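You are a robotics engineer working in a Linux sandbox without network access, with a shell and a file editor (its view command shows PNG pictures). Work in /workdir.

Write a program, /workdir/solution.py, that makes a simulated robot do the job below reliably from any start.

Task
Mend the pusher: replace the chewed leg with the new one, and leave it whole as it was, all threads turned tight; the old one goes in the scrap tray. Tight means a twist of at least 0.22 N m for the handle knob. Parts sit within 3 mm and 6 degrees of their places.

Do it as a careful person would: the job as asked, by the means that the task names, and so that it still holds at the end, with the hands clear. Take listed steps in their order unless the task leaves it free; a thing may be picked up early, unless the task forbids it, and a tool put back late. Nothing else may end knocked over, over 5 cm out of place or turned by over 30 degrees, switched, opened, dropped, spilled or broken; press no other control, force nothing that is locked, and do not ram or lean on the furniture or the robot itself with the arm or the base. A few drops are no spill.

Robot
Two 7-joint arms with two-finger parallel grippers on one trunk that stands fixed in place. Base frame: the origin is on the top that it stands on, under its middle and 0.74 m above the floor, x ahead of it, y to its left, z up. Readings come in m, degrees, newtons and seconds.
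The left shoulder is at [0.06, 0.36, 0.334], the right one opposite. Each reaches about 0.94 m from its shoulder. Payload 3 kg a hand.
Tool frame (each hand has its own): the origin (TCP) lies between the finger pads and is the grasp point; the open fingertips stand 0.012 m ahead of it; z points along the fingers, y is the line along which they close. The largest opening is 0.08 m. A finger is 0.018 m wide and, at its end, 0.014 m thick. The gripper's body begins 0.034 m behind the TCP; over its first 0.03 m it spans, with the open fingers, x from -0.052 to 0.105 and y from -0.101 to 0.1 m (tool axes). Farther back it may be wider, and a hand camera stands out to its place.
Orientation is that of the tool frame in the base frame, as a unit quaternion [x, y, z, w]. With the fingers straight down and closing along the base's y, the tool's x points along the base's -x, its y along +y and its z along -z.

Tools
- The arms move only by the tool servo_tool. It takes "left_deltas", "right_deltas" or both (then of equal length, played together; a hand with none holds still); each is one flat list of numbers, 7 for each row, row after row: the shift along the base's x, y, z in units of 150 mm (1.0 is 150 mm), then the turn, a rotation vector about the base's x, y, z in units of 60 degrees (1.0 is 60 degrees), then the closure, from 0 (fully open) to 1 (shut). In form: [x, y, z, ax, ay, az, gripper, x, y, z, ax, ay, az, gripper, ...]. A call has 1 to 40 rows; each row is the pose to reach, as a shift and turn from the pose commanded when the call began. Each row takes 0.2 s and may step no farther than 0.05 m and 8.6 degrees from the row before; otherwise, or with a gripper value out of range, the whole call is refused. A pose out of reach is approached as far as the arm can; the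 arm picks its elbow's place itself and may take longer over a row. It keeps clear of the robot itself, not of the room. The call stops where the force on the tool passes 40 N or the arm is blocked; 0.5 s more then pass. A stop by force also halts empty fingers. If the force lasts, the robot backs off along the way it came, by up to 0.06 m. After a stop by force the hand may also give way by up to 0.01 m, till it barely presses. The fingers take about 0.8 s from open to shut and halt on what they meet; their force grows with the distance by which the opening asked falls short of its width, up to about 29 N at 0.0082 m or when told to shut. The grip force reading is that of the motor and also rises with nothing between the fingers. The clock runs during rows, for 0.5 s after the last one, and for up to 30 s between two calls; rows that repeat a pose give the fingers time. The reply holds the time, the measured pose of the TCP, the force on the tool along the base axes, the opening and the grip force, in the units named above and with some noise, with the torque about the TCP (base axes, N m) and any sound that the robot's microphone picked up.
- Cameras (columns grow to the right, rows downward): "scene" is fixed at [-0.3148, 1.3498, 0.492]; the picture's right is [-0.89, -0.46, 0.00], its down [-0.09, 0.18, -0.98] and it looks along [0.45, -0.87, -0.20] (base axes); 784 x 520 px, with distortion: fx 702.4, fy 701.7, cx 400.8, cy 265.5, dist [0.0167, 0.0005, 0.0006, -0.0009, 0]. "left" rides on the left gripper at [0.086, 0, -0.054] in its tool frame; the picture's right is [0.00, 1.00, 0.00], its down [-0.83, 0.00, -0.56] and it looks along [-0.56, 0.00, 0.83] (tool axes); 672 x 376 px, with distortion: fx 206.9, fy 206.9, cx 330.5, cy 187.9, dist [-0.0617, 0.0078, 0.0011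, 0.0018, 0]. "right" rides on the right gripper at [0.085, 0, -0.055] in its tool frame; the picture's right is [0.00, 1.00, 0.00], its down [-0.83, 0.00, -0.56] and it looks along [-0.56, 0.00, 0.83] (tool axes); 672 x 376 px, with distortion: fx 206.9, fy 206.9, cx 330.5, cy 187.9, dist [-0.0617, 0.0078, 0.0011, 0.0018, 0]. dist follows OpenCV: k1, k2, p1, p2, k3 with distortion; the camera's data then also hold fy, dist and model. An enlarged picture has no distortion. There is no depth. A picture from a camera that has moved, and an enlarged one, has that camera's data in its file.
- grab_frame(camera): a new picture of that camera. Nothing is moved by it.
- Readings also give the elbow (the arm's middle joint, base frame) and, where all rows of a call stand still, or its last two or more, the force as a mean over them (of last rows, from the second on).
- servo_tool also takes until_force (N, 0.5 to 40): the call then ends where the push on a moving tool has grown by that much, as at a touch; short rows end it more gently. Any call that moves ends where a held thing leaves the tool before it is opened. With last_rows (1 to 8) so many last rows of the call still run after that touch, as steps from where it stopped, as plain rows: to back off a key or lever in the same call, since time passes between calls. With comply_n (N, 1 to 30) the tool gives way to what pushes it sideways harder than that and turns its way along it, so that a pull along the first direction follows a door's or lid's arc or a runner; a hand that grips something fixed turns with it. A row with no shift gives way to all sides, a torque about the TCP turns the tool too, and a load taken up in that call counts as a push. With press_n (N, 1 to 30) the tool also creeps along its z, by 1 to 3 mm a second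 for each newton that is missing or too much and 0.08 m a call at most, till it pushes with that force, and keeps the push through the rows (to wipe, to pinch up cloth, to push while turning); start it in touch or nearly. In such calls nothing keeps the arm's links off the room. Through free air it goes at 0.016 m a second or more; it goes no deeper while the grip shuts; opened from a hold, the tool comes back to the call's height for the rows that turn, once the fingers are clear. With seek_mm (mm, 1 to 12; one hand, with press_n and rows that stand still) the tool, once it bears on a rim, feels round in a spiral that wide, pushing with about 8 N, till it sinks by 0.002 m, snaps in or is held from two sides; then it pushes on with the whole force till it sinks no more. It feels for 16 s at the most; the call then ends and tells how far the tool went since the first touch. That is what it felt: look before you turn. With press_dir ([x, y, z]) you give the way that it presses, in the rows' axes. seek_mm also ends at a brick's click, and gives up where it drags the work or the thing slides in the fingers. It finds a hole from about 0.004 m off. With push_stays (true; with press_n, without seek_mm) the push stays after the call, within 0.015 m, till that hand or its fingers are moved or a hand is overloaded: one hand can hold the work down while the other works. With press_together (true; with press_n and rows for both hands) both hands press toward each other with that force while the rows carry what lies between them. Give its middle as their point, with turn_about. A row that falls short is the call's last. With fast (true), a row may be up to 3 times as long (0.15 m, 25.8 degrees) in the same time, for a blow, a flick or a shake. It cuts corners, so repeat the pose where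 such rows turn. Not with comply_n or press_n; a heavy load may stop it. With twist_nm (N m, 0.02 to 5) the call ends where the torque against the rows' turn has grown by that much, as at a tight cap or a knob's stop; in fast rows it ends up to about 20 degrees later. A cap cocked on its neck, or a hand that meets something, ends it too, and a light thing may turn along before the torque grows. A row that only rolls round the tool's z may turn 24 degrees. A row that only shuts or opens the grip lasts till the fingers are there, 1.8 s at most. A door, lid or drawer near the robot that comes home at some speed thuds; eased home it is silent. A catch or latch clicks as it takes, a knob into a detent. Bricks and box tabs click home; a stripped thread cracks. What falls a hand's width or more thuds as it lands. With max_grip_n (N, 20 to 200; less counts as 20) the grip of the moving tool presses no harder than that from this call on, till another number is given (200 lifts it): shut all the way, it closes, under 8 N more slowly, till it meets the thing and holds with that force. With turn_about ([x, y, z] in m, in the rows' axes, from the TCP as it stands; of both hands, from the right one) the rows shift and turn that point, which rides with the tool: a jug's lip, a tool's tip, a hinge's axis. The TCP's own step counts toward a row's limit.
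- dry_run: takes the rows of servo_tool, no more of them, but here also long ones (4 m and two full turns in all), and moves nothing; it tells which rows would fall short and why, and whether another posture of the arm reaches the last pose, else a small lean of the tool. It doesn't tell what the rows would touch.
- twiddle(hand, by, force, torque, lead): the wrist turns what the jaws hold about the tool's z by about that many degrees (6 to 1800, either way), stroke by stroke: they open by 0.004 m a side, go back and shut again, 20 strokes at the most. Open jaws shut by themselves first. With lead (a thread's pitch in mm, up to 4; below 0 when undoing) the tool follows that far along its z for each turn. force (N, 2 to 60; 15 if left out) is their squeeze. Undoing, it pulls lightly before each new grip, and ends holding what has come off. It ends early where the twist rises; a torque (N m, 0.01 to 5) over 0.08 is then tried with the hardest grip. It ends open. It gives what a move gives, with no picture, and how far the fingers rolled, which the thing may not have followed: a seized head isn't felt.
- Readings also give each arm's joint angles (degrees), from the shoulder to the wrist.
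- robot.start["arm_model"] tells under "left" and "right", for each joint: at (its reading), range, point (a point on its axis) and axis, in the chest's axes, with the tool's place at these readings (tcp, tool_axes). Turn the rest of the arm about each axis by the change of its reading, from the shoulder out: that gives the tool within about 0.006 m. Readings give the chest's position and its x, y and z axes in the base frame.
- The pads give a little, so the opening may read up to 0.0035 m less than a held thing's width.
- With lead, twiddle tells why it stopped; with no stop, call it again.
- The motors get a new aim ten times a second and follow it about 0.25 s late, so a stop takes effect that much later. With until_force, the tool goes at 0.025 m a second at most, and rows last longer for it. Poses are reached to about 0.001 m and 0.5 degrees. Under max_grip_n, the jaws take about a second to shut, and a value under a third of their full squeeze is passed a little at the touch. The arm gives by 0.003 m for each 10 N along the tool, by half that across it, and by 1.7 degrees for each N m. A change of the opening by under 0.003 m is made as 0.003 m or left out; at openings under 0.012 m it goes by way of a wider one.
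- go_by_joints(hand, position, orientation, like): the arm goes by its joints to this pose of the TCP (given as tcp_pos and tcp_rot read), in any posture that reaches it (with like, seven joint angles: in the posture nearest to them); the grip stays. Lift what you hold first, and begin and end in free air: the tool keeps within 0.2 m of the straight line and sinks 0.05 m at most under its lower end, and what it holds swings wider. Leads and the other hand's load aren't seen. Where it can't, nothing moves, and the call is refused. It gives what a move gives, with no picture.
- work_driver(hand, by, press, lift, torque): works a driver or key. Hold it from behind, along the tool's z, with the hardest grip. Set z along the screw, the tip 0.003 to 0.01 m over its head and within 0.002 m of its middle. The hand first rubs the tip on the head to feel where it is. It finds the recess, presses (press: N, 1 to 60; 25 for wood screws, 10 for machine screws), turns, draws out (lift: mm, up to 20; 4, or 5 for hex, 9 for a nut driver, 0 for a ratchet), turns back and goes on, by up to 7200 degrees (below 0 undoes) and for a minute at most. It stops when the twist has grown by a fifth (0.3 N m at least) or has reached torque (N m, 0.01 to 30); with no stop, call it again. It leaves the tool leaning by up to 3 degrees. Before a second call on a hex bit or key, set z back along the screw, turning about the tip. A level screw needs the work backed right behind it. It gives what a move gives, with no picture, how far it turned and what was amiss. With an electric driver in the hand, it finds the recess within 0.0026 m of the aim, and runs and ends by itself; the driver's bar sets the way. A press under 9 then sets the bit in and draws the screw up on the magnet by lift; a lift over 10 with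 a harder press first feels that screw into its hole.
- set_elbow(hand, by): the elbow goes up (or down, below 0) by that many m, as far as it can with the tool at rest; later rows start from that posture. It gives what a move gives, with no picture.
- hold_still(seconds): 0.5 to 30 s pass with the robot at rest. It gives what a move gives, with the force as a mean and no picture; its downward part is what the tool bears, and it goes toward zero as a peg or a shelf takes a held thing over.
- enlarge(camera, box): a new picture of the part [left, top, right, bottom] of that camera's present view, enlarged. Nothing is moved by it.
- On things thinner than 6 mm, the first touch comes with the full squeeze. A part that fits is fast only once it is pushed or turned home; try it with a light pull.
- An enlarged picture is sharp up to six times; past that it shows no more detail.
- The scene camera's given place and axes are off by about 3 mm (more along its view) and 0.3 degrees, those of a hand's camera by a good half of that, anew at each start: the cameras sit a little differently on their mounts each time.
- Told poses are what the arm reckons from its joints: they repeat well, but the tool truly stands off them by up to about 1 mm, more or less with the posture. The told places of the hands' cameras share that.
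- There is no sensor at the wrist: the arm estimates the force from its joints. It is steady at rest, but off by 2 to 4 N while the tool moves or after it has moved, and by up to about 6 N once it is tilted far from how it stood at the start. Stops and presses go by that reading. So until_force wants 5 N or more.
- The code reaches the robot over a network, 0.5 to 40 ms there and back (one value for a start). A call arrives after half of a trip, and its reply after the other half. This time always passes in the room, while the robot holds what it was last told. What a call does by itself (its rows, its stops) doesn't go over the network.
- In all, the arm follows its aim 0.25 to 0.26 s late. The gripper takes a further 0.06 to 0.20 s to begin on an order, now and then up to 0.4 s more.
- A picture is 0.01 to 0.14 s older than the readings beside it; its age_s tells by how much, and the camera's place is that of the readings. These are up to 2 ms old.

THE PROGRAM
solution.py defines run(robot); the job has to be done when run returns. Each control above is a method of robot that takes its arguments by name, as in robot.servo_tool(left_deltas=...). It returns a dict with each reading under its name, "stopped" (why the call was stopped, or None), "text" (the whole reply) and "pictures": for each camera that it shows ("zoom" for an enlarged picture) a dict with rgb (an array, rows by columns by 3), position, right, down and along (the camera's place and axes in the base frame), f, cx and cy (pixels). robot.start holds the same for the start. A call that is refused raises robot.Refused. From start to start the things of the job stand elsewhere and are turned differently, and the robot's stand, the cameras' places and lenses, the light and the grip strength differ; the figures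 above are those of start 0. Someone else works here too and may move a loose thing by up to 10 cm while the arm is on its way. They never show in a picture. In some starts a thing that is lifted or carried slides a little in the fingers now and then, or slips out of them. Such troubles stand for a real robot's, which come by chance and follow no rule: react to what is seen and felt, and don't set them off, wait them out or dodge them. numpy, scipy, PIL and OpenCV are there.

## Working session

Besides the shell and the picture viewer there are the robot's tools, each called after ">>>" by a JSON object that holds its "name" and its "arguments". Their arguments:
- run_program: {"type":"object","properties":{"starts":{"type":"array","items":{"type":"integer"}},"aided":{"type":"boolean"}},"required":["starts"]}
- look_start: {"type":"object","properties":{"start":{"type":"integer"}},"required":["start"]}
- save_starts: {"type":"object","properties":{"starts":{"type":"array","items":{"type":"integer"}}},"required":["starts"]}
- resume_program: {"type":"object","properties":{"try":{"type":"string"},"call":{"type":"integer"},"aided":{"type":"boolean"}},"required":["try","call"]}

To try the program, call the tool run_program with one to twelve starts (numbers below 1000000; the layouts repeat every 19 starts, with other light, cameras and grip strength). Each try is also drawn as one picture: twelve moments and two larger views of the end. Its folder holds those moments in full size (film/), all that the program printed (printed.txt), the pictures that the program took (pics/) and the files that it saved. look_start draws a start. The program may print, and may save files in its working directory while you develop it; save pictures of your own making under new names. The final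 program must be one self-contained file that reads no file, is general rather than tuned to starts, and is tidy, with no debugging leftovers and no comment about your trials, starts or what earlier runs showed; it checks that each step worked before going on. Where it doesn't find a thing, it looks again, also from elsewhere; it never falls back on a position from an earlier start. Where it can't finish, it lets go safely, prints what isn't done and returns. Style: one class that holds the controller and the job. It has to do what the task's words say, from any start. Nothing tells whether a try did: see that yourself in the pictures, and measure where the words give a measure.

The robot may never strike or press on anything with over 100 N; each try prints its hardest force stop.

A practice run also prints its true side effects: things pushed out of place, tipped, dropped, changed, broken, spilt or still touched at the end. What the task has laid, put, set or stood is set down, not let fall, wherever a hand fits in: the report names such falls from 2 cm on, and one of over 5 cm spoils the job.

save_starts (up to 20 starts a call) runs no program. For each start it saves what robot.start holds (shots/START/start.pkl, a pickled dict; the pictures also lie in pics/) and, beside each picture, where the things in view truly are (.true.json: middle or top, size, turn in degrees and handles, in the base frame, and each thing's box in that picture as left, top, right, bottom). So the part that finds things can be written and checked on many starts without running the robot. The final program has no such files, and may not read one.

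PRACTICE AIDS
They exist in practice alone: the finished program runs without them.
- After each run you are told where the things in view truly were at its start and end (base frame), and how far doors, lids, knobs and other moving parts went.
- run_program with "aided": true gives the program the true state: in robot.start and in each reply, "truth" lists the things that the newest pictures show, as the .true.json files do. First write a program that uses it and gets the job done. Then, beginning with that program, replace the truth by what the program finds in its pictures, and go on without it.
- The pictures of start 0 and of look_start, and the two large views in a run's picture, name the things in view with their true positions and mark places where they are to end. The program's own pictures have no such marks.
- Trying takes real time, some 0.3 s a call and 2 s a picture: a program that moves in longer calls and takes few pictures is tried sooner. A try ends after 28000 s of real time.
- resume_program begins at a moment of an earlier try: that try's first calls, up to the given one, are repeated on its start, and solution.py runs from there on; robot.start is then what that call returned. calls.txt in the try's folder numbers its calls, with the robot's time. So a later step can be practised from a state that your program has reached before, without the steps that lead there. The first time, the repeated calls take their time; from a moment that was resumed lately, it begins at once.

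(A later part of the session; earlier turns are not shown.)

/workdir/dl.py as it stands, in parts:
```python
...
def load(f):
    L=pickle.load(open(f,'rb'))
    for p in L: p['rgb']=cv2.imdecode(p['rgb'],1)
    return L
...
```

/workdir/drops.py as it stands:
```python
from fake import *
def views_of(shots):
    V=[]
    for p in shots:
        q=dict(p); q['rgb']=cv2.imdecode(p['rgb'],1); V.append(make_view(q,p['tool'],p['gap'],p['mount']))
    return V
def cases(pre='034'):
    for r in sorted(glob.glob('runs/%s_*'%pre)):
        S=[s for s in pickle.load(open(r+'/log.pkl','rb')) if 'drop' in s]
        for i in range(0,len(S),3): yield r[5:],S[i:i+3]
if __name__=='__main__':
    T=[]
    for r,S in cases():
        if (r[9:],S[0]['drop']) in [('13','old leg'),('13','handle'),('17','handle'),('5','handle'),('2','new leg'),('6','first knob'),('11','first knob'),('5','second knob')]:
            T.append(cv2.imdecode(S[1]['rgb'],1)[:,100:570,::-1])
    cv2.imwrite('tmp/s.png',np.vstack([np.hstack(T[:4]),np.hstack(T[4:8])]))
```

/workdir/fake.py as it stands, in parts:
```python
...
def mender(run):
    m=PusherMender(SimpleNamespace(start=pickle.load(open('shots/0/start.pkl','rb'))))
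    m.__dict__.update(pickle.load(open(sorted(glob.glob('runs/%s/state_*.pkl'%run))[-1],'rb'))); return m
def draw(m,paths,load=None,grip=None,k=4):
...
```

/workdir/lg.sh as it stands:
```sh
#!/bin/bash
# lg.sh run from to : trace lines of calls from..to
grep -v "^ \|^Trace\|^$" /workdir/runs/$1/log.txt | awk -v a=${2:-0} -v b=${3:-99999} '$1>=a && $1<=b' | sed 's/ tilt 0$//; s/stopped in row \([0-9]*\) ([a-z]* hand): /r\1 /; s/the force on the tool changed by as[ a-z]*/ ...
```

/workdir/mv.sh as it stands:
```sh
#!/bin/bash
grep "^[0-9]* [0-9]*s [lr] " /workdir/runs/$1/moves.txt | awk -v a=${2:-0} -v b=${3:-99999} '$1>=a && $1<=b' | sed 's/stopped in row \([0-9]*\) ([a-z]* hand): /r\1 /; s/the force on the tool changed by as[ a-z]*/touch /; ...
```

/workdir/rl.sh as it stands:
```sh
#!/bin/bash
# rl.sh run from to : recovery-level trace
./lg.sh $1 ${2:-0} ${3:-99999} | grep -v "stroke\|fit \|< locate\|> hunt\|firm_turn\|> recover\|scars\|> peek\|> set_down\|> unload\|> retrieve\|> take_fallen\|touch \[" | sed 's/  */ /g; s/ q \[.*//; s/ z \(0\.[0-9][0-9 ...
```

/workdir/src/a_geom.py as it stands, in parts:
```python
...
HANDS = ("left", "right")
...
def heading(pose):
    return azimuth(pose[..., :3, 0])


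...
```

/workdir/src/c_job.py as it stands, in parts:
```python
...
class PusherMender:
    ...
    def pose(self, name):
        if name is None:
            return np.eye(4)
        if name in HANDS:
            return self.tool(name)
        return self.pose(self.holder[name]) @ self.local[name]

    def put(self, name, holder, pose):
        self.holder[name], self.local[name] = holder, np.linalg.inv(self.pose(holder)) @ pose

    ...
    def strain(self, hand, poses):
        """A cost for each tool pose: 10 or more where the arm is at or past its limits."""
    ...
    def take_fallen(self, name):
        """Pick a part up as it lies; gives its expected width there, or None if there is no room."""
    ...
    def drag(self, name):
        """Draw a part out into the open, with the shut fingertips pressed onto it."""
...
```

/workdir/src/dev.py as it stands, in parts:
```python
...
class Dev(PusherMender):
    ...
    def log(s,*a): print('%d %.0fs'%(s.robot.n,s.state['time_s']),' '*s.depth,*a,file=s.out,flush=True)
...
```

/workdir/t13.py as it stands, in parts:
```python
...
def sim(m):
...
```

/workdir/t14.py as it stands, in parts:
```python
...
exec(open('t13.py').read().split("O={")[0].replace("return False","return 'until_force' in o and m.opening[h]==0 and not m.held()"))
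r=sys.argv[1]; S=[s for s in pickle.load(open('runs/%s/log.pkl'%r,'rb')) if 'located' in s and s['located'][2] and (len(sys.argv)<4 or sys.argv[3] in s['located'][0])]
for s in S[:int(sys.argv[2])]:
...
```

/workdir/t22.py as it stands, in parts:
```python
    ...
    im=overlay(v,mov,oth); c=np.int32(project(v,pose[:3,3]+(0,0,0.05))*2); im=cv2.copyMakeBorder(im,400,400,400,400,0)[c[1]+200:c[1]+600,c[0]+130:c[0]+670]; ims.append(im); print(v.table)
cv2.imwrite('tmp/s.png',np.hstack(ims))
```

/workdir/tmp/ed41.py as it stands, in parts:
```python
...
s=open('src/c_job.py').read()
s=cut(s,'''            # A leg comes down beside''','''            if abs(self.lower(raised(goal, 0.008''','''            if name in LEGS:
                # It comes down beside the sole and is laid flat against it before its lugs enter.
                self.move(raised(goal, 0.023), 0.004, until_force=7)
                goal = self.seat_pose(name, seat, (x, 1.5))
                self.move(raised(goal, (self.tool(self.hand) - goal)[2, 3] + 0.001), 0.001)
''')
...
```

>>> {"name": "run_program", "arguments": {"starts": [44,45,46,47,48,50,51,58], "aided": true}}

```text
start 44: the program ran to its end; ended at 1220 s after 767 calls; force stops 0; side effects: none; picture: runs/042_start44/film.png
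truly, at the start (base frame, m): pusher sole middle [0.425, 0.211, 0.039], turned -120.0 degrees; leg middle [0.307, -0.243, 0.022], turned -87.0 degrees; leg middle [0.44, 0.203, 0.022], turned 60.0 degrees; riser middle [0.425, 0.211, 0.041], turned -120.0 degrees; pusher handle middle [0.425, 0.211, 0.092], turned -120.0 degrees; handle knob middle [0.473, 0.296, 0.076], turned -120.0 degrees; handle knob middle [0.376, 0.126, 0.076], turned -120.0 degrees; chewed leg middle [0.41, 0.22, 0.022], turned -120.0 degrees; scrap top [0.455, -0.12, 0.004], turned -90.0 degrees; pusher leaflet middle [0.624, 0.095, 0.133], turned -89.0 degrees; clamp knob middle [0.45, 0.452, 0.013], turned -70.0 degrees; clamp knob middle [0.45, 0.527, 0.013], turned -90.0 degrees; feather middle [0.358, 0.468, 0.008], turned -90.0 degrees; feather middle [0.359, 0.516, 0.008], turned -93.0 degrees; scrap tray middle [0.455, -0.12, 0.015], turned -90.0 degrees; spacer middle [0.445, 0.595, 0.014], turned -90.0 degrees
truly, at the end (base frame, m): pusher sole middle [0.43, 0.206, 0.039], turned -119.0 degrees; leg middle [0.414, 0.214, 0.022], turned -119.0 degrees; riser middle [0.429, 0.206, 0.041], turned -119.0 degrees; pusher handle middle [0.43, 0.205, 0.092], turned -119.0 degrees; handle knob middle [0.477, 0.292, 0.076], turned 99.0 degrees; handle knob middle [0.382, 0.121, 0.076], turned 98.0 degrees; chewed leg middle [0.458, -0.12, 0.026], turned -90.0 degrees; scrap top [0.455, -0.12, 0.004], turned -90.0 degrees
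Trying to put the old leg in the scrap tray: the old leg slipped out of the fingers
Trying to fit the new leg: the new leg slipped out of the fingers
Trying to fit the new leg: no hand reaches the new leg
Trying to fit the new leg: no hand reaches the new leg
The pusher is mended.

start 45: the program ran to its end; ended at 1492 s after 907 calls; force stops 0; side effects: none; picture: runs/042_start45/film.png
truly, at the start (base frame, m): pusher sole middle [0.243, -0.064, 0.039], turned -124.0 degrees; leg middle [0.368, -0.287, 0.022], turned -142.0 degrees; leg middle [0.257, -0.074, 0.022], turned 56.0 degrees; riser middle [0.243, -0.064, 0.041], turned -124.0 degrees; pusher handle middle [0.243, -0.064, 0.092], turned -124.0 degrees; handle knob middle [0.297, 0.016, 0.076], turned -124.0 degrees; handle knob middle [0.187, -0.145, 0.076], turned -124.0 degrees; chewed leg middle [0.228, -0.054, 0.022], turned -124.0 degrees; scrap top [0.452, -0.008, 0.004], turned 88.0 degrees; pusher leaflet middle [0.624, 0.04, 0.133], turned -89.0 degrees; scrap tray middle [0.452, -0.008, 0.015], turned 88.0 degrees; clamp knob middle [0.45, 0.402, 0.013], turned -70.0 degrees
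truly, at the end (base frame, m): pusher sole middle [0.259, -0.081, 0.039], turned -131.0 degrees; leg middle [0.246, -0.069, 0.022], turned -131.0 degrees; leg middle [0.273, -0.093, 0.022], turned 49.0 degrees; riser middle [0.259, -0.082, 0.041], turned -131.0 degrees; pusher handle middle [0.259, -0.081, 0.092], turned -131.0 degrees; handle knob middle [0.324, -0.008, 0.076], turned -115.0 degrees; handle knob middle [0.195, -0.154, 0.076], turned 82.0 degrees; chewed leg middle [0.452, -0.007, 0.026], turned 88.0 degrees; scrap top [0.452, -0.008, 0.004], turned 88.0 degrees; feather middle [0.276, 0.607, 0.008], turned -93.0 degrees; feather middle [0.358, 0.605, 0.008], turned -88.0 degrees
Trying to put the old leg in the scrap tray: the old leg slipped out of the fingers
Trying to fit the new leg: the new leg slipped out of the fingers
Trying to fit the first knob: the first knob slipped out of the fingers
The pusher is mended.

start 46: the program ran to its end; ended at 1590 s after 969 calls; force stops 0; side effects: none; picture: runs/042_start46/film.png
truly, at the start (base frame, m): pusher sole middle [0.336, 0.096, 0.039], turned -52.0 degrees; leg middle [0.35, 0.107, 0.022], turned 128.0 degrees; riser middle [0.336, 0.096, 0.041], turned -52.0 degrees; pusher handle middle [0.336, 0.096, 0.092], turned -52.0 degrees; handle knob middle [0.275, 0.172, 0.076], turned -52.0 degrees; handle knob middle [0.397, 0.019, 0.076], turned -52.0 degrees; chewed leg middle [0.322, 0.085, 0.022], turned -52.0 degrees; scrap top [0.405, -0.22, 0.004], turned -90.0 degrees; pusher leaflet middle [0.566, 0.002, 0.133], turned -88.0 degrees; scrap tray middle [0.405, -0.22, 0.015], turned -90.0 degrees; clamp knob middle [0.4, 0.352, 0.013], turned -70.0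 degrees; clamp knob middle [0.4, 0.427, 0.013], turned -90.0 degrees; spacer middle [0.395, 0.495, 0.014], turned -90.0 degrees; feather middle [0.308, 0.368, 0.008], turned -90.0 degrees; spacer middle [0.395, 0.555, 0.014], turned -90.0 degrees; feather middle [0.309, 0.416, 0.008], turned -93.0 degrees
truly, at the end (base frame, m): pusher sole middle [0.314, 0.084, 0.039], turned -58.0 degrees; leg middle [0.298, 0.075, 0.022], turned -58.0 degrees; leg middle [0.329, 0.094, 0.022], turned 122.0 degrees; riser middle [0.313, 0.083, 0.041], turned -58.0 degrees; pusher handle middle [0.313, 0.083, 0.092], turned -58.0 degrees; handle knob middle [0.26, 0.167, 0.076], turned -155.0 degrees; handle knob middle [0.366, 0.002, 0.076], turned 113.0 degrees; chewed leg middle [0.407, -0.221, 0.026], turned -90.0 degrees; scrap top [0.406, -0.221, 0.004], turned -90.0 degrees; feather board leaflet middle [0.594, 0.72, 0.133], turned -90.0 degrees
Trying to take the second knob off: the second knob slipped out of the fingers
Trying to put the old leg in the scrap tray: the old leg slipped out of the fingers
Trying to fit the new leg: the new leg slipped out of the fingers
Trying to fit the new leg: the new leg slipped out of the fingers
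Trying to fit the second knob: the second knob slipped out of the fingers
Trying to fit the first knob: the first knob slipped out of the fingers
Trying to fit the first knob: the sole is out of sight
The pusher is mended.

start 47: the program ran to its end; ended at 912 s after 508 calls; force stops 0; side effects: none; picture: runs/042_start47/film.png
truly, at the start (base frame, m): pusher sole middle [0.13, -0.163, 0.039], turned -68.0 degrees; leg middle [0.274, -0.21, 0.022], turned 101.0 degrees; leg middle [0.147, -0.157, 0.022], turned 112.0 degrees; riser middle [0.13, -0.163, 0.041], turned -68.0 degrees; pusher handle middle [0.13, -0.163, 0.092], turned -68.0 degrees; handle knob middle [0.093, -0.073, 0.076], turned -68.0 degrees; handle knob middle [0.168, -0.255, 0.076], turned -68.0 degrees; chewed leg middle [0.114, -0.17, 0.022], turned -68.0 degrees; scrap top [0.282, 0.029, 0.004], turned 172.0 degrees; pusher leaflet middle [0.534, 0.1, 0.133], turned -90.0 degrees; scrap tray middle [0.282, 0.029, 0.015], turned 172.0 degrees
truly, at the end (base frame, m): pusher sole middle [0.291, -0.064, 0.039], turned -4.0 degrees; leg middle [0.288, -0.106, 0.012], turned -2.0 degrees; leg middle [0.292, -0.046, 0.022], turned 176.0 degrees; riser middle [0.5, -0.26, 0.013], turned -124.0 degrees; pusher handle middle [0.3, 0.221, 0.038], turned -49.0 degrees; handle knob middle [0.361, -0.241, 0.013], turned -84.0 degrees; handle knob middle [0.44, -0.201, 0.013], turned -48.0 degrees; chewed leg middle [0.281, 0.028, 0.026], turned -8.0 degrees; scrap top [0.282, 0.029, 0.004], turned 172.0 degrees; feather board leaflet middle [0.543, 0.82, 0.133], turned -90.0 degrees; spacer middle [0.345, 0.655, 0.014], turned -90.0 degrees; feather middle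 [0.258, 0.655, 0.008], turned -88.0 degrees; feather middle [0.259, 0.609, 0.008], turned -92.0 degrees; spacer middle [0.345, 0.595, 0.014], turned -90.0 degrees
Trying to take the first knob off: the first knob slipped out of the fingers
Trying to put the old leg in the scrap tray: the old leg slipped out of the fingers
Trying to fit the new leg: the new leg slipped out of the fingers
Trying to fit the new leg: no hand reaches the new leg
Trying to fit the new leg: no hand reaches the new leg
Trying to fit the new leg: no hand reaches the new leg
Trying to fit the new leg: no hand reaches the new leg
Trying to fit the new leg: no hand reaches the new leg
Trying to fit the new leg: no hand reaches the new leg
Trying to fit the new leg: no hand reaches the new leg
Not done: fit the new leg, fit the riser, fit the handle, fit the second knob, fit the first knob, put the pusher back in its place

start 48: the program ran to its end; ended at 1445 s after 911 calls; force stops 0; side effects: none; picture: runs/042_start48/film.png
truly, at the start (base frame, m): pusher sole middle [0.227, 0.073, 0.039], turned -117.0 degrees; leg middle [0.193, -0.094, 0.022], turned 173.0 degrees; leg middle [0.243, 0.065, 0.022], turned 63.0 degrees; riser middle [0.227, 0.073, 0.041], turned -117.0 degrees; pusher handle middle [0.227, 0.073, 0.092], turned -117.0 degrees; handle knob middle [0.272, 0.16, 0.076], turned -117.0 degrees; handle knob middle [0.182, -0.015, 0.076], turned -117.0 degrees; chewed leg middle [0.212, 0.081, 0.022], turned -117.0 degrees; scrap top [0.301, -0.27, 0.004], turned -166.0 degrees; pusher leaflet middle [0.562, 0.125, 0.133], turned -94.0 degrees; clamp knob middle [0.45, 0.402, 0.013], turned -70.0 degrees; clamp knob middle [0.45, 0.477,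 0.013], turned -90.0 degrees; feather middle [0.358, 0.418, 0.008], turned -90.0 degrees; scrap tray middle [0.301, -0.27, 0.015], turned -166.0 degrees; feather middle [0.359, 0.466, 0.008], turned -93.0 degrees; spacer middle [0.445, 0.545, 0.014], turned -90.0 degrees
truly, at the end (base frame, m): pusher sole middle [0.248, 0.051, 0.039], turned -135.0 degrees; leg middle [0.236, 0.064, 0.022], turned -135.0 degrees; leg middle [0.261, 0.038, 0.022], turned 45.0 degrees; riser middle [0.249, 0.05, 0.041], turned -135.0 degrees; pusher handle middle [0.249, 0.05, 0.092], turned -135.0 degrees; handle knob middle [0.317, 0.121, 0.076], turned 128.0 degrees; handle knob middle [0.179, -0.018, 0.076], turned 111.0 degrees; chewed leg middle [0.3, -0.269, 0.026], turned -167.0 degrees; scrap top [0.301, -0.27, 0.004], turned -166.0 degrees; feather middle [0.276, 0.607, 0.008], turned -93.0 degrees; feather middle [0.358, 0.605, 0.008], turned -88.0 degrees
Trying to put the old leg in the scrap tray: the old leg slipped out of the fingers
Trying to fit the new leg: the new leg slipped out of the fingers
Trying to fit the first knob: the fingers landed on the first knob
The pusher is mended.

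start 50: the program ran to its end; ended at 1373 s after 861 calls; force stops 1, the hardest at 40 N; side effects: none; picture: runs/042_start50/film.png
truly, at the start (base frame, m): pusher sole middle [0.253, 0.115, 0.039], turned -150.0 degrees; leg middle [0.283, -0.266, 0.022], turned 170.0 degrees; leg middle [0.262, 0.1, 0.022], turned 30.0 degrees; riser middle [0.253, 0.115, 0.041], turned -150.0 degrees; pusher handle middle [0.253, 0.115, 0.092], turned -150.0 degrees; handle knob middle [0.337, 0.164, 0.076], turned -150.0 degrees; handle knob middle [0.167, 0.066, 0.076], turned -150.0 degrees; chewed leg middle [0.244, 0.131, 0.022], turned -150.0 degrees; scrap top [0.271, -0.133, 0.004], turned 4.0 degrees; pusher leaflet middle [0.545, -0.018, 0.133], turned -89.0 degrees; clamp knob middle [0.4, 0.427, 0.013], turned -90.0 degrees; clamp knob middle [0.4, 0.352, 0.013], turned -70.0 degrees; spacer middle [0.395, 0.495, 0.014], turned -90.0 degrees; spacer middle [0.395, 0.555, 0.014], turned -90.0 degrees; feather middle [0.309, 0.416, 0.008], turned -93.0 degrees; feather middle [0.308, 0.461, 0.008], turned -89.0 degrees
truly, at the end (base frame, m): pusher sole middle [0.249, 0.12, 0.039], turned -149.0 degrees; leg middle [0.24, 0.135, 0.022], turned -149.0 degrees; leg middle [0.258, 0.105, 0.022], turned 31.0 degrees; riser middle [0.249, 0.12, 0.041], turned -149.0 degrees; pusher handle middle [0.249, 0.12, 0.092], turned -149.0 degrees; handle knob middle [0.333, 0.171, 0.076], turned 65.0 degrees; handle knob middle [0.165, 0.07, 0.076], turned 102.0 degrees; chewed leg middle [0.271, -0.133, 0.026], turned 2.0 degrees; scrap top [0.271, -0.138, 0.004], turned 1.0 degrees; feather board leaflet middle [0.593, 0.72, 0.133],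 turned -90.0 degrees
Trying to take the first knob off: the first knob slipped out of the fingers
Trying to put the old leg in the scrap tray: the old leg slipped out of the fingers
Trying to fit the new leg: the new leg slipped out of the fingers
The pusher is mended.

start 51: the program ran to its end; ended at 1332 s after 801 calls; force stops 0; side effects: none; picture: runs/042_start51/film.png
truly, at the start (base frame, m): pusher sole middle [0.363, 0.052, 0.039], turned -132.0 degrees; leg middle [0.129, -0.098, 0.022], turned 168.0 degrees; leg middle [0.377, 0.04, 0.022], turned 48.0 degrees; riser middle [0.363, 0.052, 0.041], turned -132.0 degrees; pusher handle middle [0.363, 0.052, 0.092], turned -132.0 degrees; handle knob middle [0.429, 0.124, 0.076], turned -132.0 degrees; handle knob middle [0.297, -0.021, 0.076], turned -132.0 degrees; chewed leg middle [0.35, 0.064, 0.022], turned -132.0 degrees; scrap top [0.32, -0.352, 0.004], turned 94.0 degrees; pusher leaflet middle [0.58, 0.023, 0.133], turned -90.0 degrees; scrap tray middle [0.32, -0.352, 0.015], turned 94.0 degrees
truly, at the end (base frame, m): pusher sole middle [0.365, 0.054, 0.039], turned -128.0 degrees; leg middle [0.351, 0.065, 0.022], turned -128.0 degrees; leg middle [0.379, 0.043, 0.022], turned 52.0 degrees; riser middle [0.365, 0.054, 0.041], turned -128.0 degrees; pusher handle middle [0.365, 0.054, 0.092], turned -128.0 degrees; handle knob middle [0.441, 0.073, 0.013], turned 38.0 degrees; handle knob middle [0.305, -0.023, 0.076], turned 94.0 degrees; chewed leg middle [0.322, -0.352, 0.026], turned 94.0 degrees; scrap top [0.32, -0.352, 0.004], turned 94.0 degrees; feather board leaflet middle [0.593, 0.72, 0.133], turned -90.0 degrees
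Trying to put the old leg in the scrap tray: the old leg slipped out of the fingers
Trying to fit the new leg: the new leg slipped out of the fingers
Trying to fit the new leg: the new leg slipped out of the fingers
Trying to fit the first knob: the first knob slipped out of the fingers
Trying to fit the first knob: no hand reaches the first knob
Trying to fit the first knob: no hand reaches the first knob
Trying to fit the first knob: no hand reaches the first knob
Trying to fit the first knob: no hand reaches the first knob
Trying to fit the first knob: no hand reaches the first knob
Trying to fit the first knob: no hand reaches the first knob
Trying to fit the first knob: no hand reaches the first knob
Not done: fit the first knob, put the pusher back in its place

start 58: the program ran to its end; ended at 1571 s after 984 calls; force stops 1, the hardest at 40 N; side effects: none; picture: runs/042_start58/film.png
truly, at the start (base frame, m): pusher sole middle [0.229, 0.21, 0.039], turned -91.0 degrees; leg middle [0.013, -0.114, 0.022], turned 10.0 degrees; leg middle [0.246, 0.209, 0.022], turned 89.0 degrees; riser middle [0.229, 0.21, 0.041], turned -91.0 degrees; pusher handle middle [0.229, 0.21, 0.092], turned -91.0 degrees; handle knob middle [0.231, 0.307, 0.076], turned -91.0 degrees; handle knob middle [0.226, 0.111, 0.076], turned -91.0 degrees; chewed leg middle [0.211, 0.21, 0.022], turned -91.0 degrees; scrap top [0.312, -0.176, 0.004], turned -98.0 degrees; pusher leaflet middle [0.51, 0.029, 0.133], turned -90.0 degrees; clamp knob middle [0.35, 0.452, 0.013], turned -70.0 degrees; clamp knob middle [0.35, 0.527, 0.013], turned -90.0 degrees; scrap tray middle [0.312, -0.176, 0.015], turned -98.0 degrees; spacer middle [0.345, 0.595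, 0.014], turned -90.0 degrees; spacer middle [0.345, 0.655, 0.014], turned -90.0 degrees; feather middle [0.258, 0.561, 0.008], turned -89.0 degrees
truly, at the end (base frame, m): pusher sole middle [0.229, 0.21, 0.039], turned -91.0 degrees; leg middle [0.211, 0.21, 0.022], turned -91.0 degrees; leg middle [0.247, 0.21, 0.022], turned 89.0 degrees; riser middle [0.23, 0.21, 0.041], turned -91.0 degrees; pusher handle middle [0.229, 0.21, 0.092], turned -91.0 degrees; handle knob middle [0.23, 0.307, 0.076], turned -115.0 degrees; handle knob middle [0.227, 0.113, 0.076], turned 123.0 degrees; chewed leg middle [0.304, -0.176, 0.026], turned -98.0 degrees; scrap top [0.304, -0.175, 0.004], turned -98.0 degrees; feather board leaflet middle [0.544, 0.82, 0.133], turned -90.0 degrees; spacer middle [0.345, 0.655, 0.014], turned -90.0 degrees; feather middle [0.258, 0.655, 0.008], turned -88.0 degrees; feather middle [0.259, 0.609, 0.008], turned -92.0 degrees; spacer middle [0.345, 0.595, 0.014], turned -90.0 degrees
Trying to take the first knob off: the first knob slipped out of the fingers
Trying to take the second knob off: the second knob slipped out of the fingers
Trying to take the riser off: the right hand was stopped: stopped in row 1 (right hand): the force on the tool passed its limit at 40 N (the readings are from after the stop); the commanded pose is now the measured one
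Trying to put the old leg in the scrap tray: the old leg slipped out of the fingers
Trying to fit the new leg: the new leg slipped out of the fingers
Trying to fit the first knob: the first knob is out of sight
The pusher is mended.
```

```bash
cd /workdir && grep -h "SETBACK" runs/0[234]*/log.txt | grep "not where\|out of sight\|pusher has shifted" | sed 's/.*SETBACK //' | sort | uniq -c; grep -l "sole is not where\|pusher has shifted" runs/0[234]*/log.txt | tr '\n' ' '; echo; grep -n "passed its limit" runs/042_start50/log.txt runs/042_start58/log.txt | cut -c1-170
```

```text
      2 the first knob is not where it was
      2 the first knob is out of sight
      5 the handle is out of sight
      4 the new leg is not where it was
      1 the new leg is out of sight
      3 the riser is not where it was
      1 the riser is out of sight
      2 the second knob is out of sight
     23 the sole is not where it was
     15 the sole is out of sight
runs/026_start6/log.txt runs/031_start10/log.txt runs/031_start16/log.txt runs/031_start37/log.txt runs/031_start42/log.txt runs/031_start8/log.txt 
runs/042_start50/log.txt:330:490 832s     stop: stopped in row 4 (left hand): the force on the tool passed its limit a [ 0.2939 -0.055   0.0255] F [-0.1, -1.2, 0.3] Tz 0.
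runs/042_start58/log.txt:222:324 496s     stop: stopped in row 1 (right hand): the force on the tool passed its limit  [0.2529 0.1009 0.0559] F [-1.6, 0.4, -0.5] Tz 0.07
runs/042_start58/log.txt:223:324 497s   SETBACK the right hand was stopped: stopped in row 1 (right hand): the force on the tool passed its limit at 40 N (the readings ar
```

```bash
cd /workdir && W=200 ./mv.sh 042_start58 320 326 | cut -c1-200; W=120 ./lg.sh 042_start58 318 324 | sed 's/  */ /g'; echo; W=200 ./mv.sh 042_start50 487 491; ./rl.sh 042_start50 470 505 | grep -v "choose"; python - <<'EOF'
import pickle,glob,numpy as np
# jumps of the sole between consecutive looks, while neither held nor being screwed
for f in sorted(glob.glob('runs/0[34]*/log.pkl')):
    try: L=pickle.load(open(f,'rb'))
    except Exception: continue
    if not L or not isinstance(L[0],dict) or 'holder' not in L[0]: continue
    inj='DROP' in open(f.replace('pkl','txt')).read(); last=None
    for p in L:
        t=[t for t in p['truth'] or [] if t['name']=='pusher sole']
        if not t: continue
        c=np.array(t[0]['centre']); h=p['holder'].get('sole')
        if last is not None and np.linalg.norm((c-last[0])[:2])>0.025 and not h and not last[1] and not inj: print(f[5:-8],p['call'],np.round((c-last[0])*1000),t[0]['yaw']-last[2])
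        last=(c,h,t[0]['yaw'])
EOF
```

```text
320 494s r n9 3.4s to [0.2537 0.1008 0.1274] -117.4 err [ 0.7 0.3 -0. ] [ 0. -0. -0.2] gap 0.0799 F [-0.9, -1.1, 0.0] Tz 0.03 q [ 61 12 6 138 -3 30 6] {} 
322 495s r n2 1.1s to [0.2531 0.1008 0.0802] -117.1 err [ 0.5 -0.5 0.1] [0.1 0.2 0.2] gap 0.0498 F [0.3, -2.0, 0.1] Tz 0.03 q [ 62 19 5 137 -4 24 8] {} 
323 496s r n6 1.7s to [0.2531 0.1008 0.0552] -117.1 err [-0.3 0. -0.7] [-0.1 0.1 0.1] gap 0.0498 F [-1.7, -3.1, 1.6] Tz 0.17 q [ 64 23 3 136 -3 21 7] {'until_force': 9} 
324 497s r n1 0.9s to [0.2531 0.1009 0.0554] -117.2 err [ 0.1 0.2 -0.5] [-0.1 0. -0.1] gap 0.0403 F [-1.6, 0.4, -0.5] Tz 0.07 q [ 64 23 3 136 -3 21 7] {} r1 the force on the tool passed its limit at 4
325 498s r n1 1.0s to [0.2529 0.1009 0.0559] -117.1 err [ 0.1 -0. -0.1] [ 0. -0. 0.2] gap 0.0564 F [-1.1, -1.8, 1.5] Tz 0.05 q [ 64 23 3 136 -3 21 7] {} 
326 500s r n4 1.3s to [0.2529 0.1009 0.2 ] -117.1 err [-0.4 0.1 0.1] [ 0.1 -0.1 -0. ] gap 0.0564 F [-1.1, -0.7, -1.2] Tz -0.04 q [ 61 3 6 136 0 40 5] {} 
318 490s < choose riser right cost 4.9 goal [0.16 0.16] -102
318 490s > pick riser r
321 494s fit sole/None n1 sup 0.87 d 0.5 -0.3 -0.2 | -0.1 0.0 0.1 err -0.6 -0.4 -0.3 -0.3
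321 494s fit riser/sole n1 sup 0.59 d -0.2 -0.5 -2.0 | 0.0 0.6 0.2 err -1.1 0.0 -1.8 -0.1
324 496s stop: r1 the force on the tool passed its limit [0.2529 0.1009 0.0559] F [-1.6, 0.4, -0.5] Tz 0.07
324 497s SETBACK the right hand was stopped: r1 the force on the tool passed its limit at 40 N (the readings are from 
324 497s > recover r

487 828s l n11 18.5s to [ 0.2837 -0.0601 0.2 ] 105.0 err [-0.2 -0.4 0.1] [-0. -0.3 0.3] gap 0.0 F [-0.6, -1.0, -0.9] Tz 0.09 q [ 48 0 14 141 0 39 -13] {} 
488 829s l n4 1.3s to [ 0.2837 -0.0601 0.0545] 105.0 err [0.6 0.4 0.3] [ 0. -0.2 0. ] gap 0.0 F [0.5, -0.7, 0.2] Tz 0.15 q [ 50 21 10 141 -12 18 -5] {} 
489 832s l n16 3.0s to [ 0.2837 -0.0601 0.0085] 105.0 err [ -0.3 0.4 -16.4] [0. 0. 0.] gap 0.0 F [0.4, -0.1, 1.5] Tz -0.1 q [ 52 26 8 139 -14 15 -3] {'until_force': 6} r12 touch ; the commanded pose n
490 834s l n4 1.3s to [ 0.2972 -0.0528 0.0249] 105.0 err [-1.3 -3.7 -0.6] [ 0. 0. -0.2] gap 0.0 F [-0.1, -1.2, 0.3] Tz 0.03 q [ 50 26 8 139 -14 15 -4] {'press_n': 6} r4 the force on the tool passed it
491 835s l n5 1.6s to [ 0.2939 -0.055 0.2 ] 105.1 err [ 0.4 -0.7 0.3] [ 0. -0.2 0.2] gap 0.0 F [0.8, -1.5, 1.0] Tz -0.01 q [ 44 0 17 141 0 39 -15] {} 
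484 810s located new leg True at [ 66. 157. 11.] yaw -42 tilt 90 err 0.5 -1.0 0.8 -0.1 tilt 90
484 810s < settled new leg 0.0
484 810s > drag new leg l
490 832s stop: r4 the force on the tool passed its limit a [ 0.2939 -0.055 0.0255] F [-0.1, -1.2, 0.3] Tz 0.03
500 848s located new leg True at [ 58. 159. 11.] yaw -42 tilt 90 err 0.9 -1.0 0.8 -0.2 tilt 90
500 848s < settled new leg 0.0
032_start12 73 [-12.  27.   0.] -14.0
```

```bash
cd /workdir && a=$(grep "DROP new" runs/042_start47/log.txt | cut -d' ' -f1); ./rl.sh 042_start47 $a | grep -v "settled" | head -14; a=$(grep -m1 "DROP new" runs/042_start44/log.txt | cut -d' ' -f1); ./rl.sh 042_start44 $a | grep -v "settled" | head -14; cat > t24.py <<'EOF'
# t24.py RUN call: why no drag
exec(open('t13.py').read().split("O={")[0])
r=sys.argv[1]; s=[s for s in pickle.load(open('runs/%s/log.pkl'%r,'rb')) if 'located' in s and s['call']<=int(sys.argv[2])][-1]
n,p,ok=s['located']; m=mender(r); P=s['poses']; m.nm=n; m.width=0; m.lost={n}; m.holder=dict.fromkeys(P); m.local=dict(P); m.local[n]=p; sim(m); m.setbacks=['left']
for o,h in s['holder'].items():
    if h=='sole' and o!=n: m.put(o,'sole',P[o])
def ap(options):
    R=sorted([(c+cr+m.strain(h,np.array(P)).max(),c,cr,m.strain(h,np.array(P)).max(),h[0],heading(P[0]),*(1000*(P[-1]-P[0])[:2,3]@m.pose('sole')[:2,:2])) for c,cr,P,d in options for h in HANDS])
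    for x in R[:5]: print('%.1f cost %.1f crowd %.1f strain %.1f %s yaw %.0f way %.0f %.0f'%x)
m.approach=ap
m.take_fallen(n)
try: m.drag(n)
except RuntimeError: pass
cv2.imwrite('tmp/s.png',draw(m,[]))
EOF
python t24.py 042_start47 999; python t24.py 042_start51 999
```

```text
417 659s DROP new leg z 42
418 660s SETBACK the new leg slipped out of the fingers
431 675s located new leg True at [ -0. -42. 11.] yaw 2 tilt 90 err 0.2 -1.1 -0.5 0.5 tilt 90
431 675s > drag new leg l
431 675s SETBACK no hand reaches the new leg
443 711s located new leg True at [ -0. -42. 12.] yaw 3 tilt 90 err -1.0 -1.2 -0.0 0.6 tilt 90
443 711s > drag new leg r
443 711s SETBACK no hand reaches the new leg
453 740s located new leg True at [ -0. -42. 11.] yaw 3 tilt 90 err -0.8 -1.1 0.0 0.6 tilt 90
453 740s > drag new leg r
453 740s SETBACK no hand reaches the new leg
465 775s located new leg True at [ 0. -42. 11.] yaw 2 tilt 90 err 0.1 -1.1 -0.7 0.4 tilt 90
465 775s > drag new leg l
465 775s SETBACK no hand reaches the new leg
338 526s DROP new leg z 52
339 528s SETBACK the new leg slipped out of the fingers
353 550s located new leg True at [ -2. -37. 12.] yaw 0 tilt 90 err -0.6 -0.4 -1.3 0.2 tilt 90
353 550s > drag new leg r
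353 550s SETBACK no hand reaches the new leg
364 581s located new leg True at [ -1. -37. 12.] yaw 0 tilt 90 err -0.7 -0.2 -1.4 0.2 tilt 90
364 581s > drag new leg r
364 581s SETBACK no hand reaches the new leg
376 615s located new leg True at [ -2. -37. 10.] yaw 180 tilt 90 err 0.3 -0.6 -0.2 0.0 tilt 90
376 615s > drag new leg l
392 655s located new leg True at [-55. -61. 11.] yaw -0 tilt 90 err -1.1 -0.1 -0.7 -0.1 tilt 90
398 680s < close_in new leg None gap 0.0425 42.1 z0.013
400 683s > hand_over new leg l
416 722s < choose new leg right cost 1.5 goal [ 0.28 -0.06] 15
16.4 cost 0.0 crowd 16.1 strain 0.3 l yaw 179 way 0 0
16.8 cost 0.4 crowd 16.1 strain 0.3 l yaw 179 way 0 0
16.8 cost 0.0 crowd 16.7 strain 0.2 l yaw -1 way 0 0
17.0 cost 0.0 crowd 16.7 strain 0.3 r yaw -1 way 0 0
17.2 cost 0.4 crowd 16.7 strain 0.2 l yaw -1 way 0 0
4.6 cost 2.0 crowd 2.0 strain 0.6 l yaw -30 way -62 -42
4.6 cost 2.0 crowd 2.0 strain 0.6 l yaw -15 way -62 -42
4.7 cost 2.0 crowd 2.0 strain 0.7 l yaw -30 way -49 -57
4.7 cost 2.0 crowd 2.0 strain 0.7 l yaw -15 way -49 -57
5.2 cost 2.3 crowd 2.0 strain 0.9 l yaw -30 way -75 -50
27.2 cost 12.9 crowd 14.2 strain 0.1 l yaw 144 way 0 0
27.8 cost 8.4 crowd 19.2 strain 0.2 r yaw -36 way 0 0
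27.8 cost 12.9 crowd 14.2 strain 0.7 r yaw 144 way 0 0
28.0 cost 8.4 crowd 18.9 strain 0.7 r yaw 144 way 0 0
28.1 cost 8.4 crowd 19.2 strain 0.5 l yaw -36 way 0 0
26.8 cost 13.4 crowd 13.3 strain 0.1 l yaw 150 way 119 16
26.9 cost 13.3 crowd 13.4 strain 0.1 l yaw 150 way 149 20
27.1 cost 13.4 crowd 13.3 strain 0.4 r yaw 150 way 119 16
27.1 cost 13.3 crowd 13.4 strain 0.4 r yaw 150 way 149 20
27.2 cost 13.5 crowd 13.6 strain 0.1 l yaw 150 way 134 18
```

```bash
cd /workdir && python t24.py 042_start47 431 | tail -5; python t24.py 042_start44 353 | tail -5;  W=160 ./lg.sh 042_start47 431 432 | tail -5;  W=160 ./lg.sh 042_start47 495 510 | grep -v "fit " | tail
```

```text
15.0 cost 2.0 crowd 12.4 strain 0.6 l yaw -30 way -62 -42
15.1 cost 2.0 crowd 12.6 strain 0.6 l yaw -45 way -62 -42
15.1 cost 2.0 crowd 12.4 strain 0.7 l yaw -30 way -49 -57
15.3 cost 2.0 crowd 12.6 strain 0.7 l yaw -45 way -49 -57
15.3 cost 2.0 crowd 12.8 strain 0.6 l yaw 180 way -62 -42
30.2 cost 16.6 crowd 12.8 strain 0.8 r yaw -135 way -27 -13
30.3 cost 16.6 crowd 12.8 strain 0.8 r yaw -150 way -27 -13
30.4 cost 16.6 crowd 13.0 strain 0.8 r yaw -120 way -27 -13
30.4 cost 16.6 crowd 13.0 strain 0.8 r yaw -165 way -27 -13
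30.4 cost 16.6 crowd 13.0 strain 0.8 r yaw 15 way -27 -13
431 675s    > drag new leg l
431 675s   SETBACK no hand reaches the new leg
431 675s  > recover  l
432 690s   > retrieve new leg l
432 690s    > hunt new leg l
504 892s      located new leg True at [ -0. -42.  12.] yaw 2 tilt 90 err -1.0 -1.3 0.3 0.5 tilt 90
504 892s     < locate new leg 1.0
504 892s    < settled new leg 0.0
504 892s    > take_fallen new leg r
504 892s    > drag new leg r
504 892s   SETBACK no hand reaches the new leg
508 912s  end cpu 199
```

View /workdir/runs/042_start51/film.png

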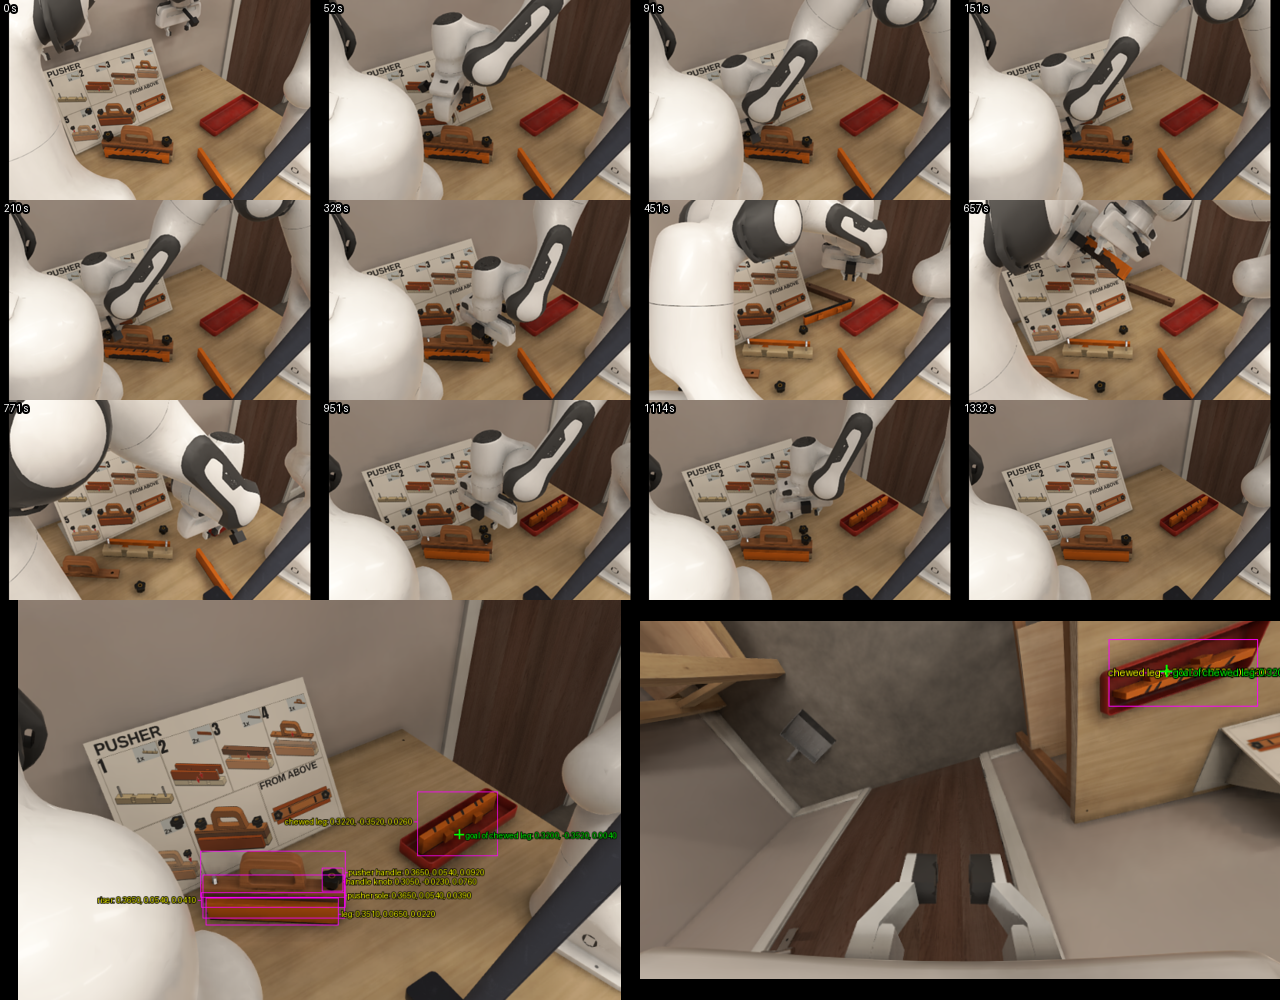

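```bash
cd /workdir && wc -l src/*.py && cat build.sh && cat ed.py && ls runs | tail -5
```

```text
  207 src/a_geom.py
  238 src/b_vision.py
 1317 src/c_job.py
   90 src/dev.py
 1852 total
#!/bin/bash
# build.sh [dev]: assemble solution.py
cd /workdir; cat src/a_geom.py src/b_vision.py src/c_job.py > solution.py
[ "$1" = dev ] && cat src/dev.py >> solution.py
python -c "import solution" && wc -l solution.py
def sub(s,a,b):
    assert s.count(a)==1,(s.count(a),a); return s.replace(a,b)
def cut(s,a,b,new):
    assert s.count(a)==1,(s.count(a),a)
    i=s.index(a); j=s.index(b,i); return s[:i]+new+s[j:]
042_start47
042_start48
042_start50
042_start51
042_start58
```

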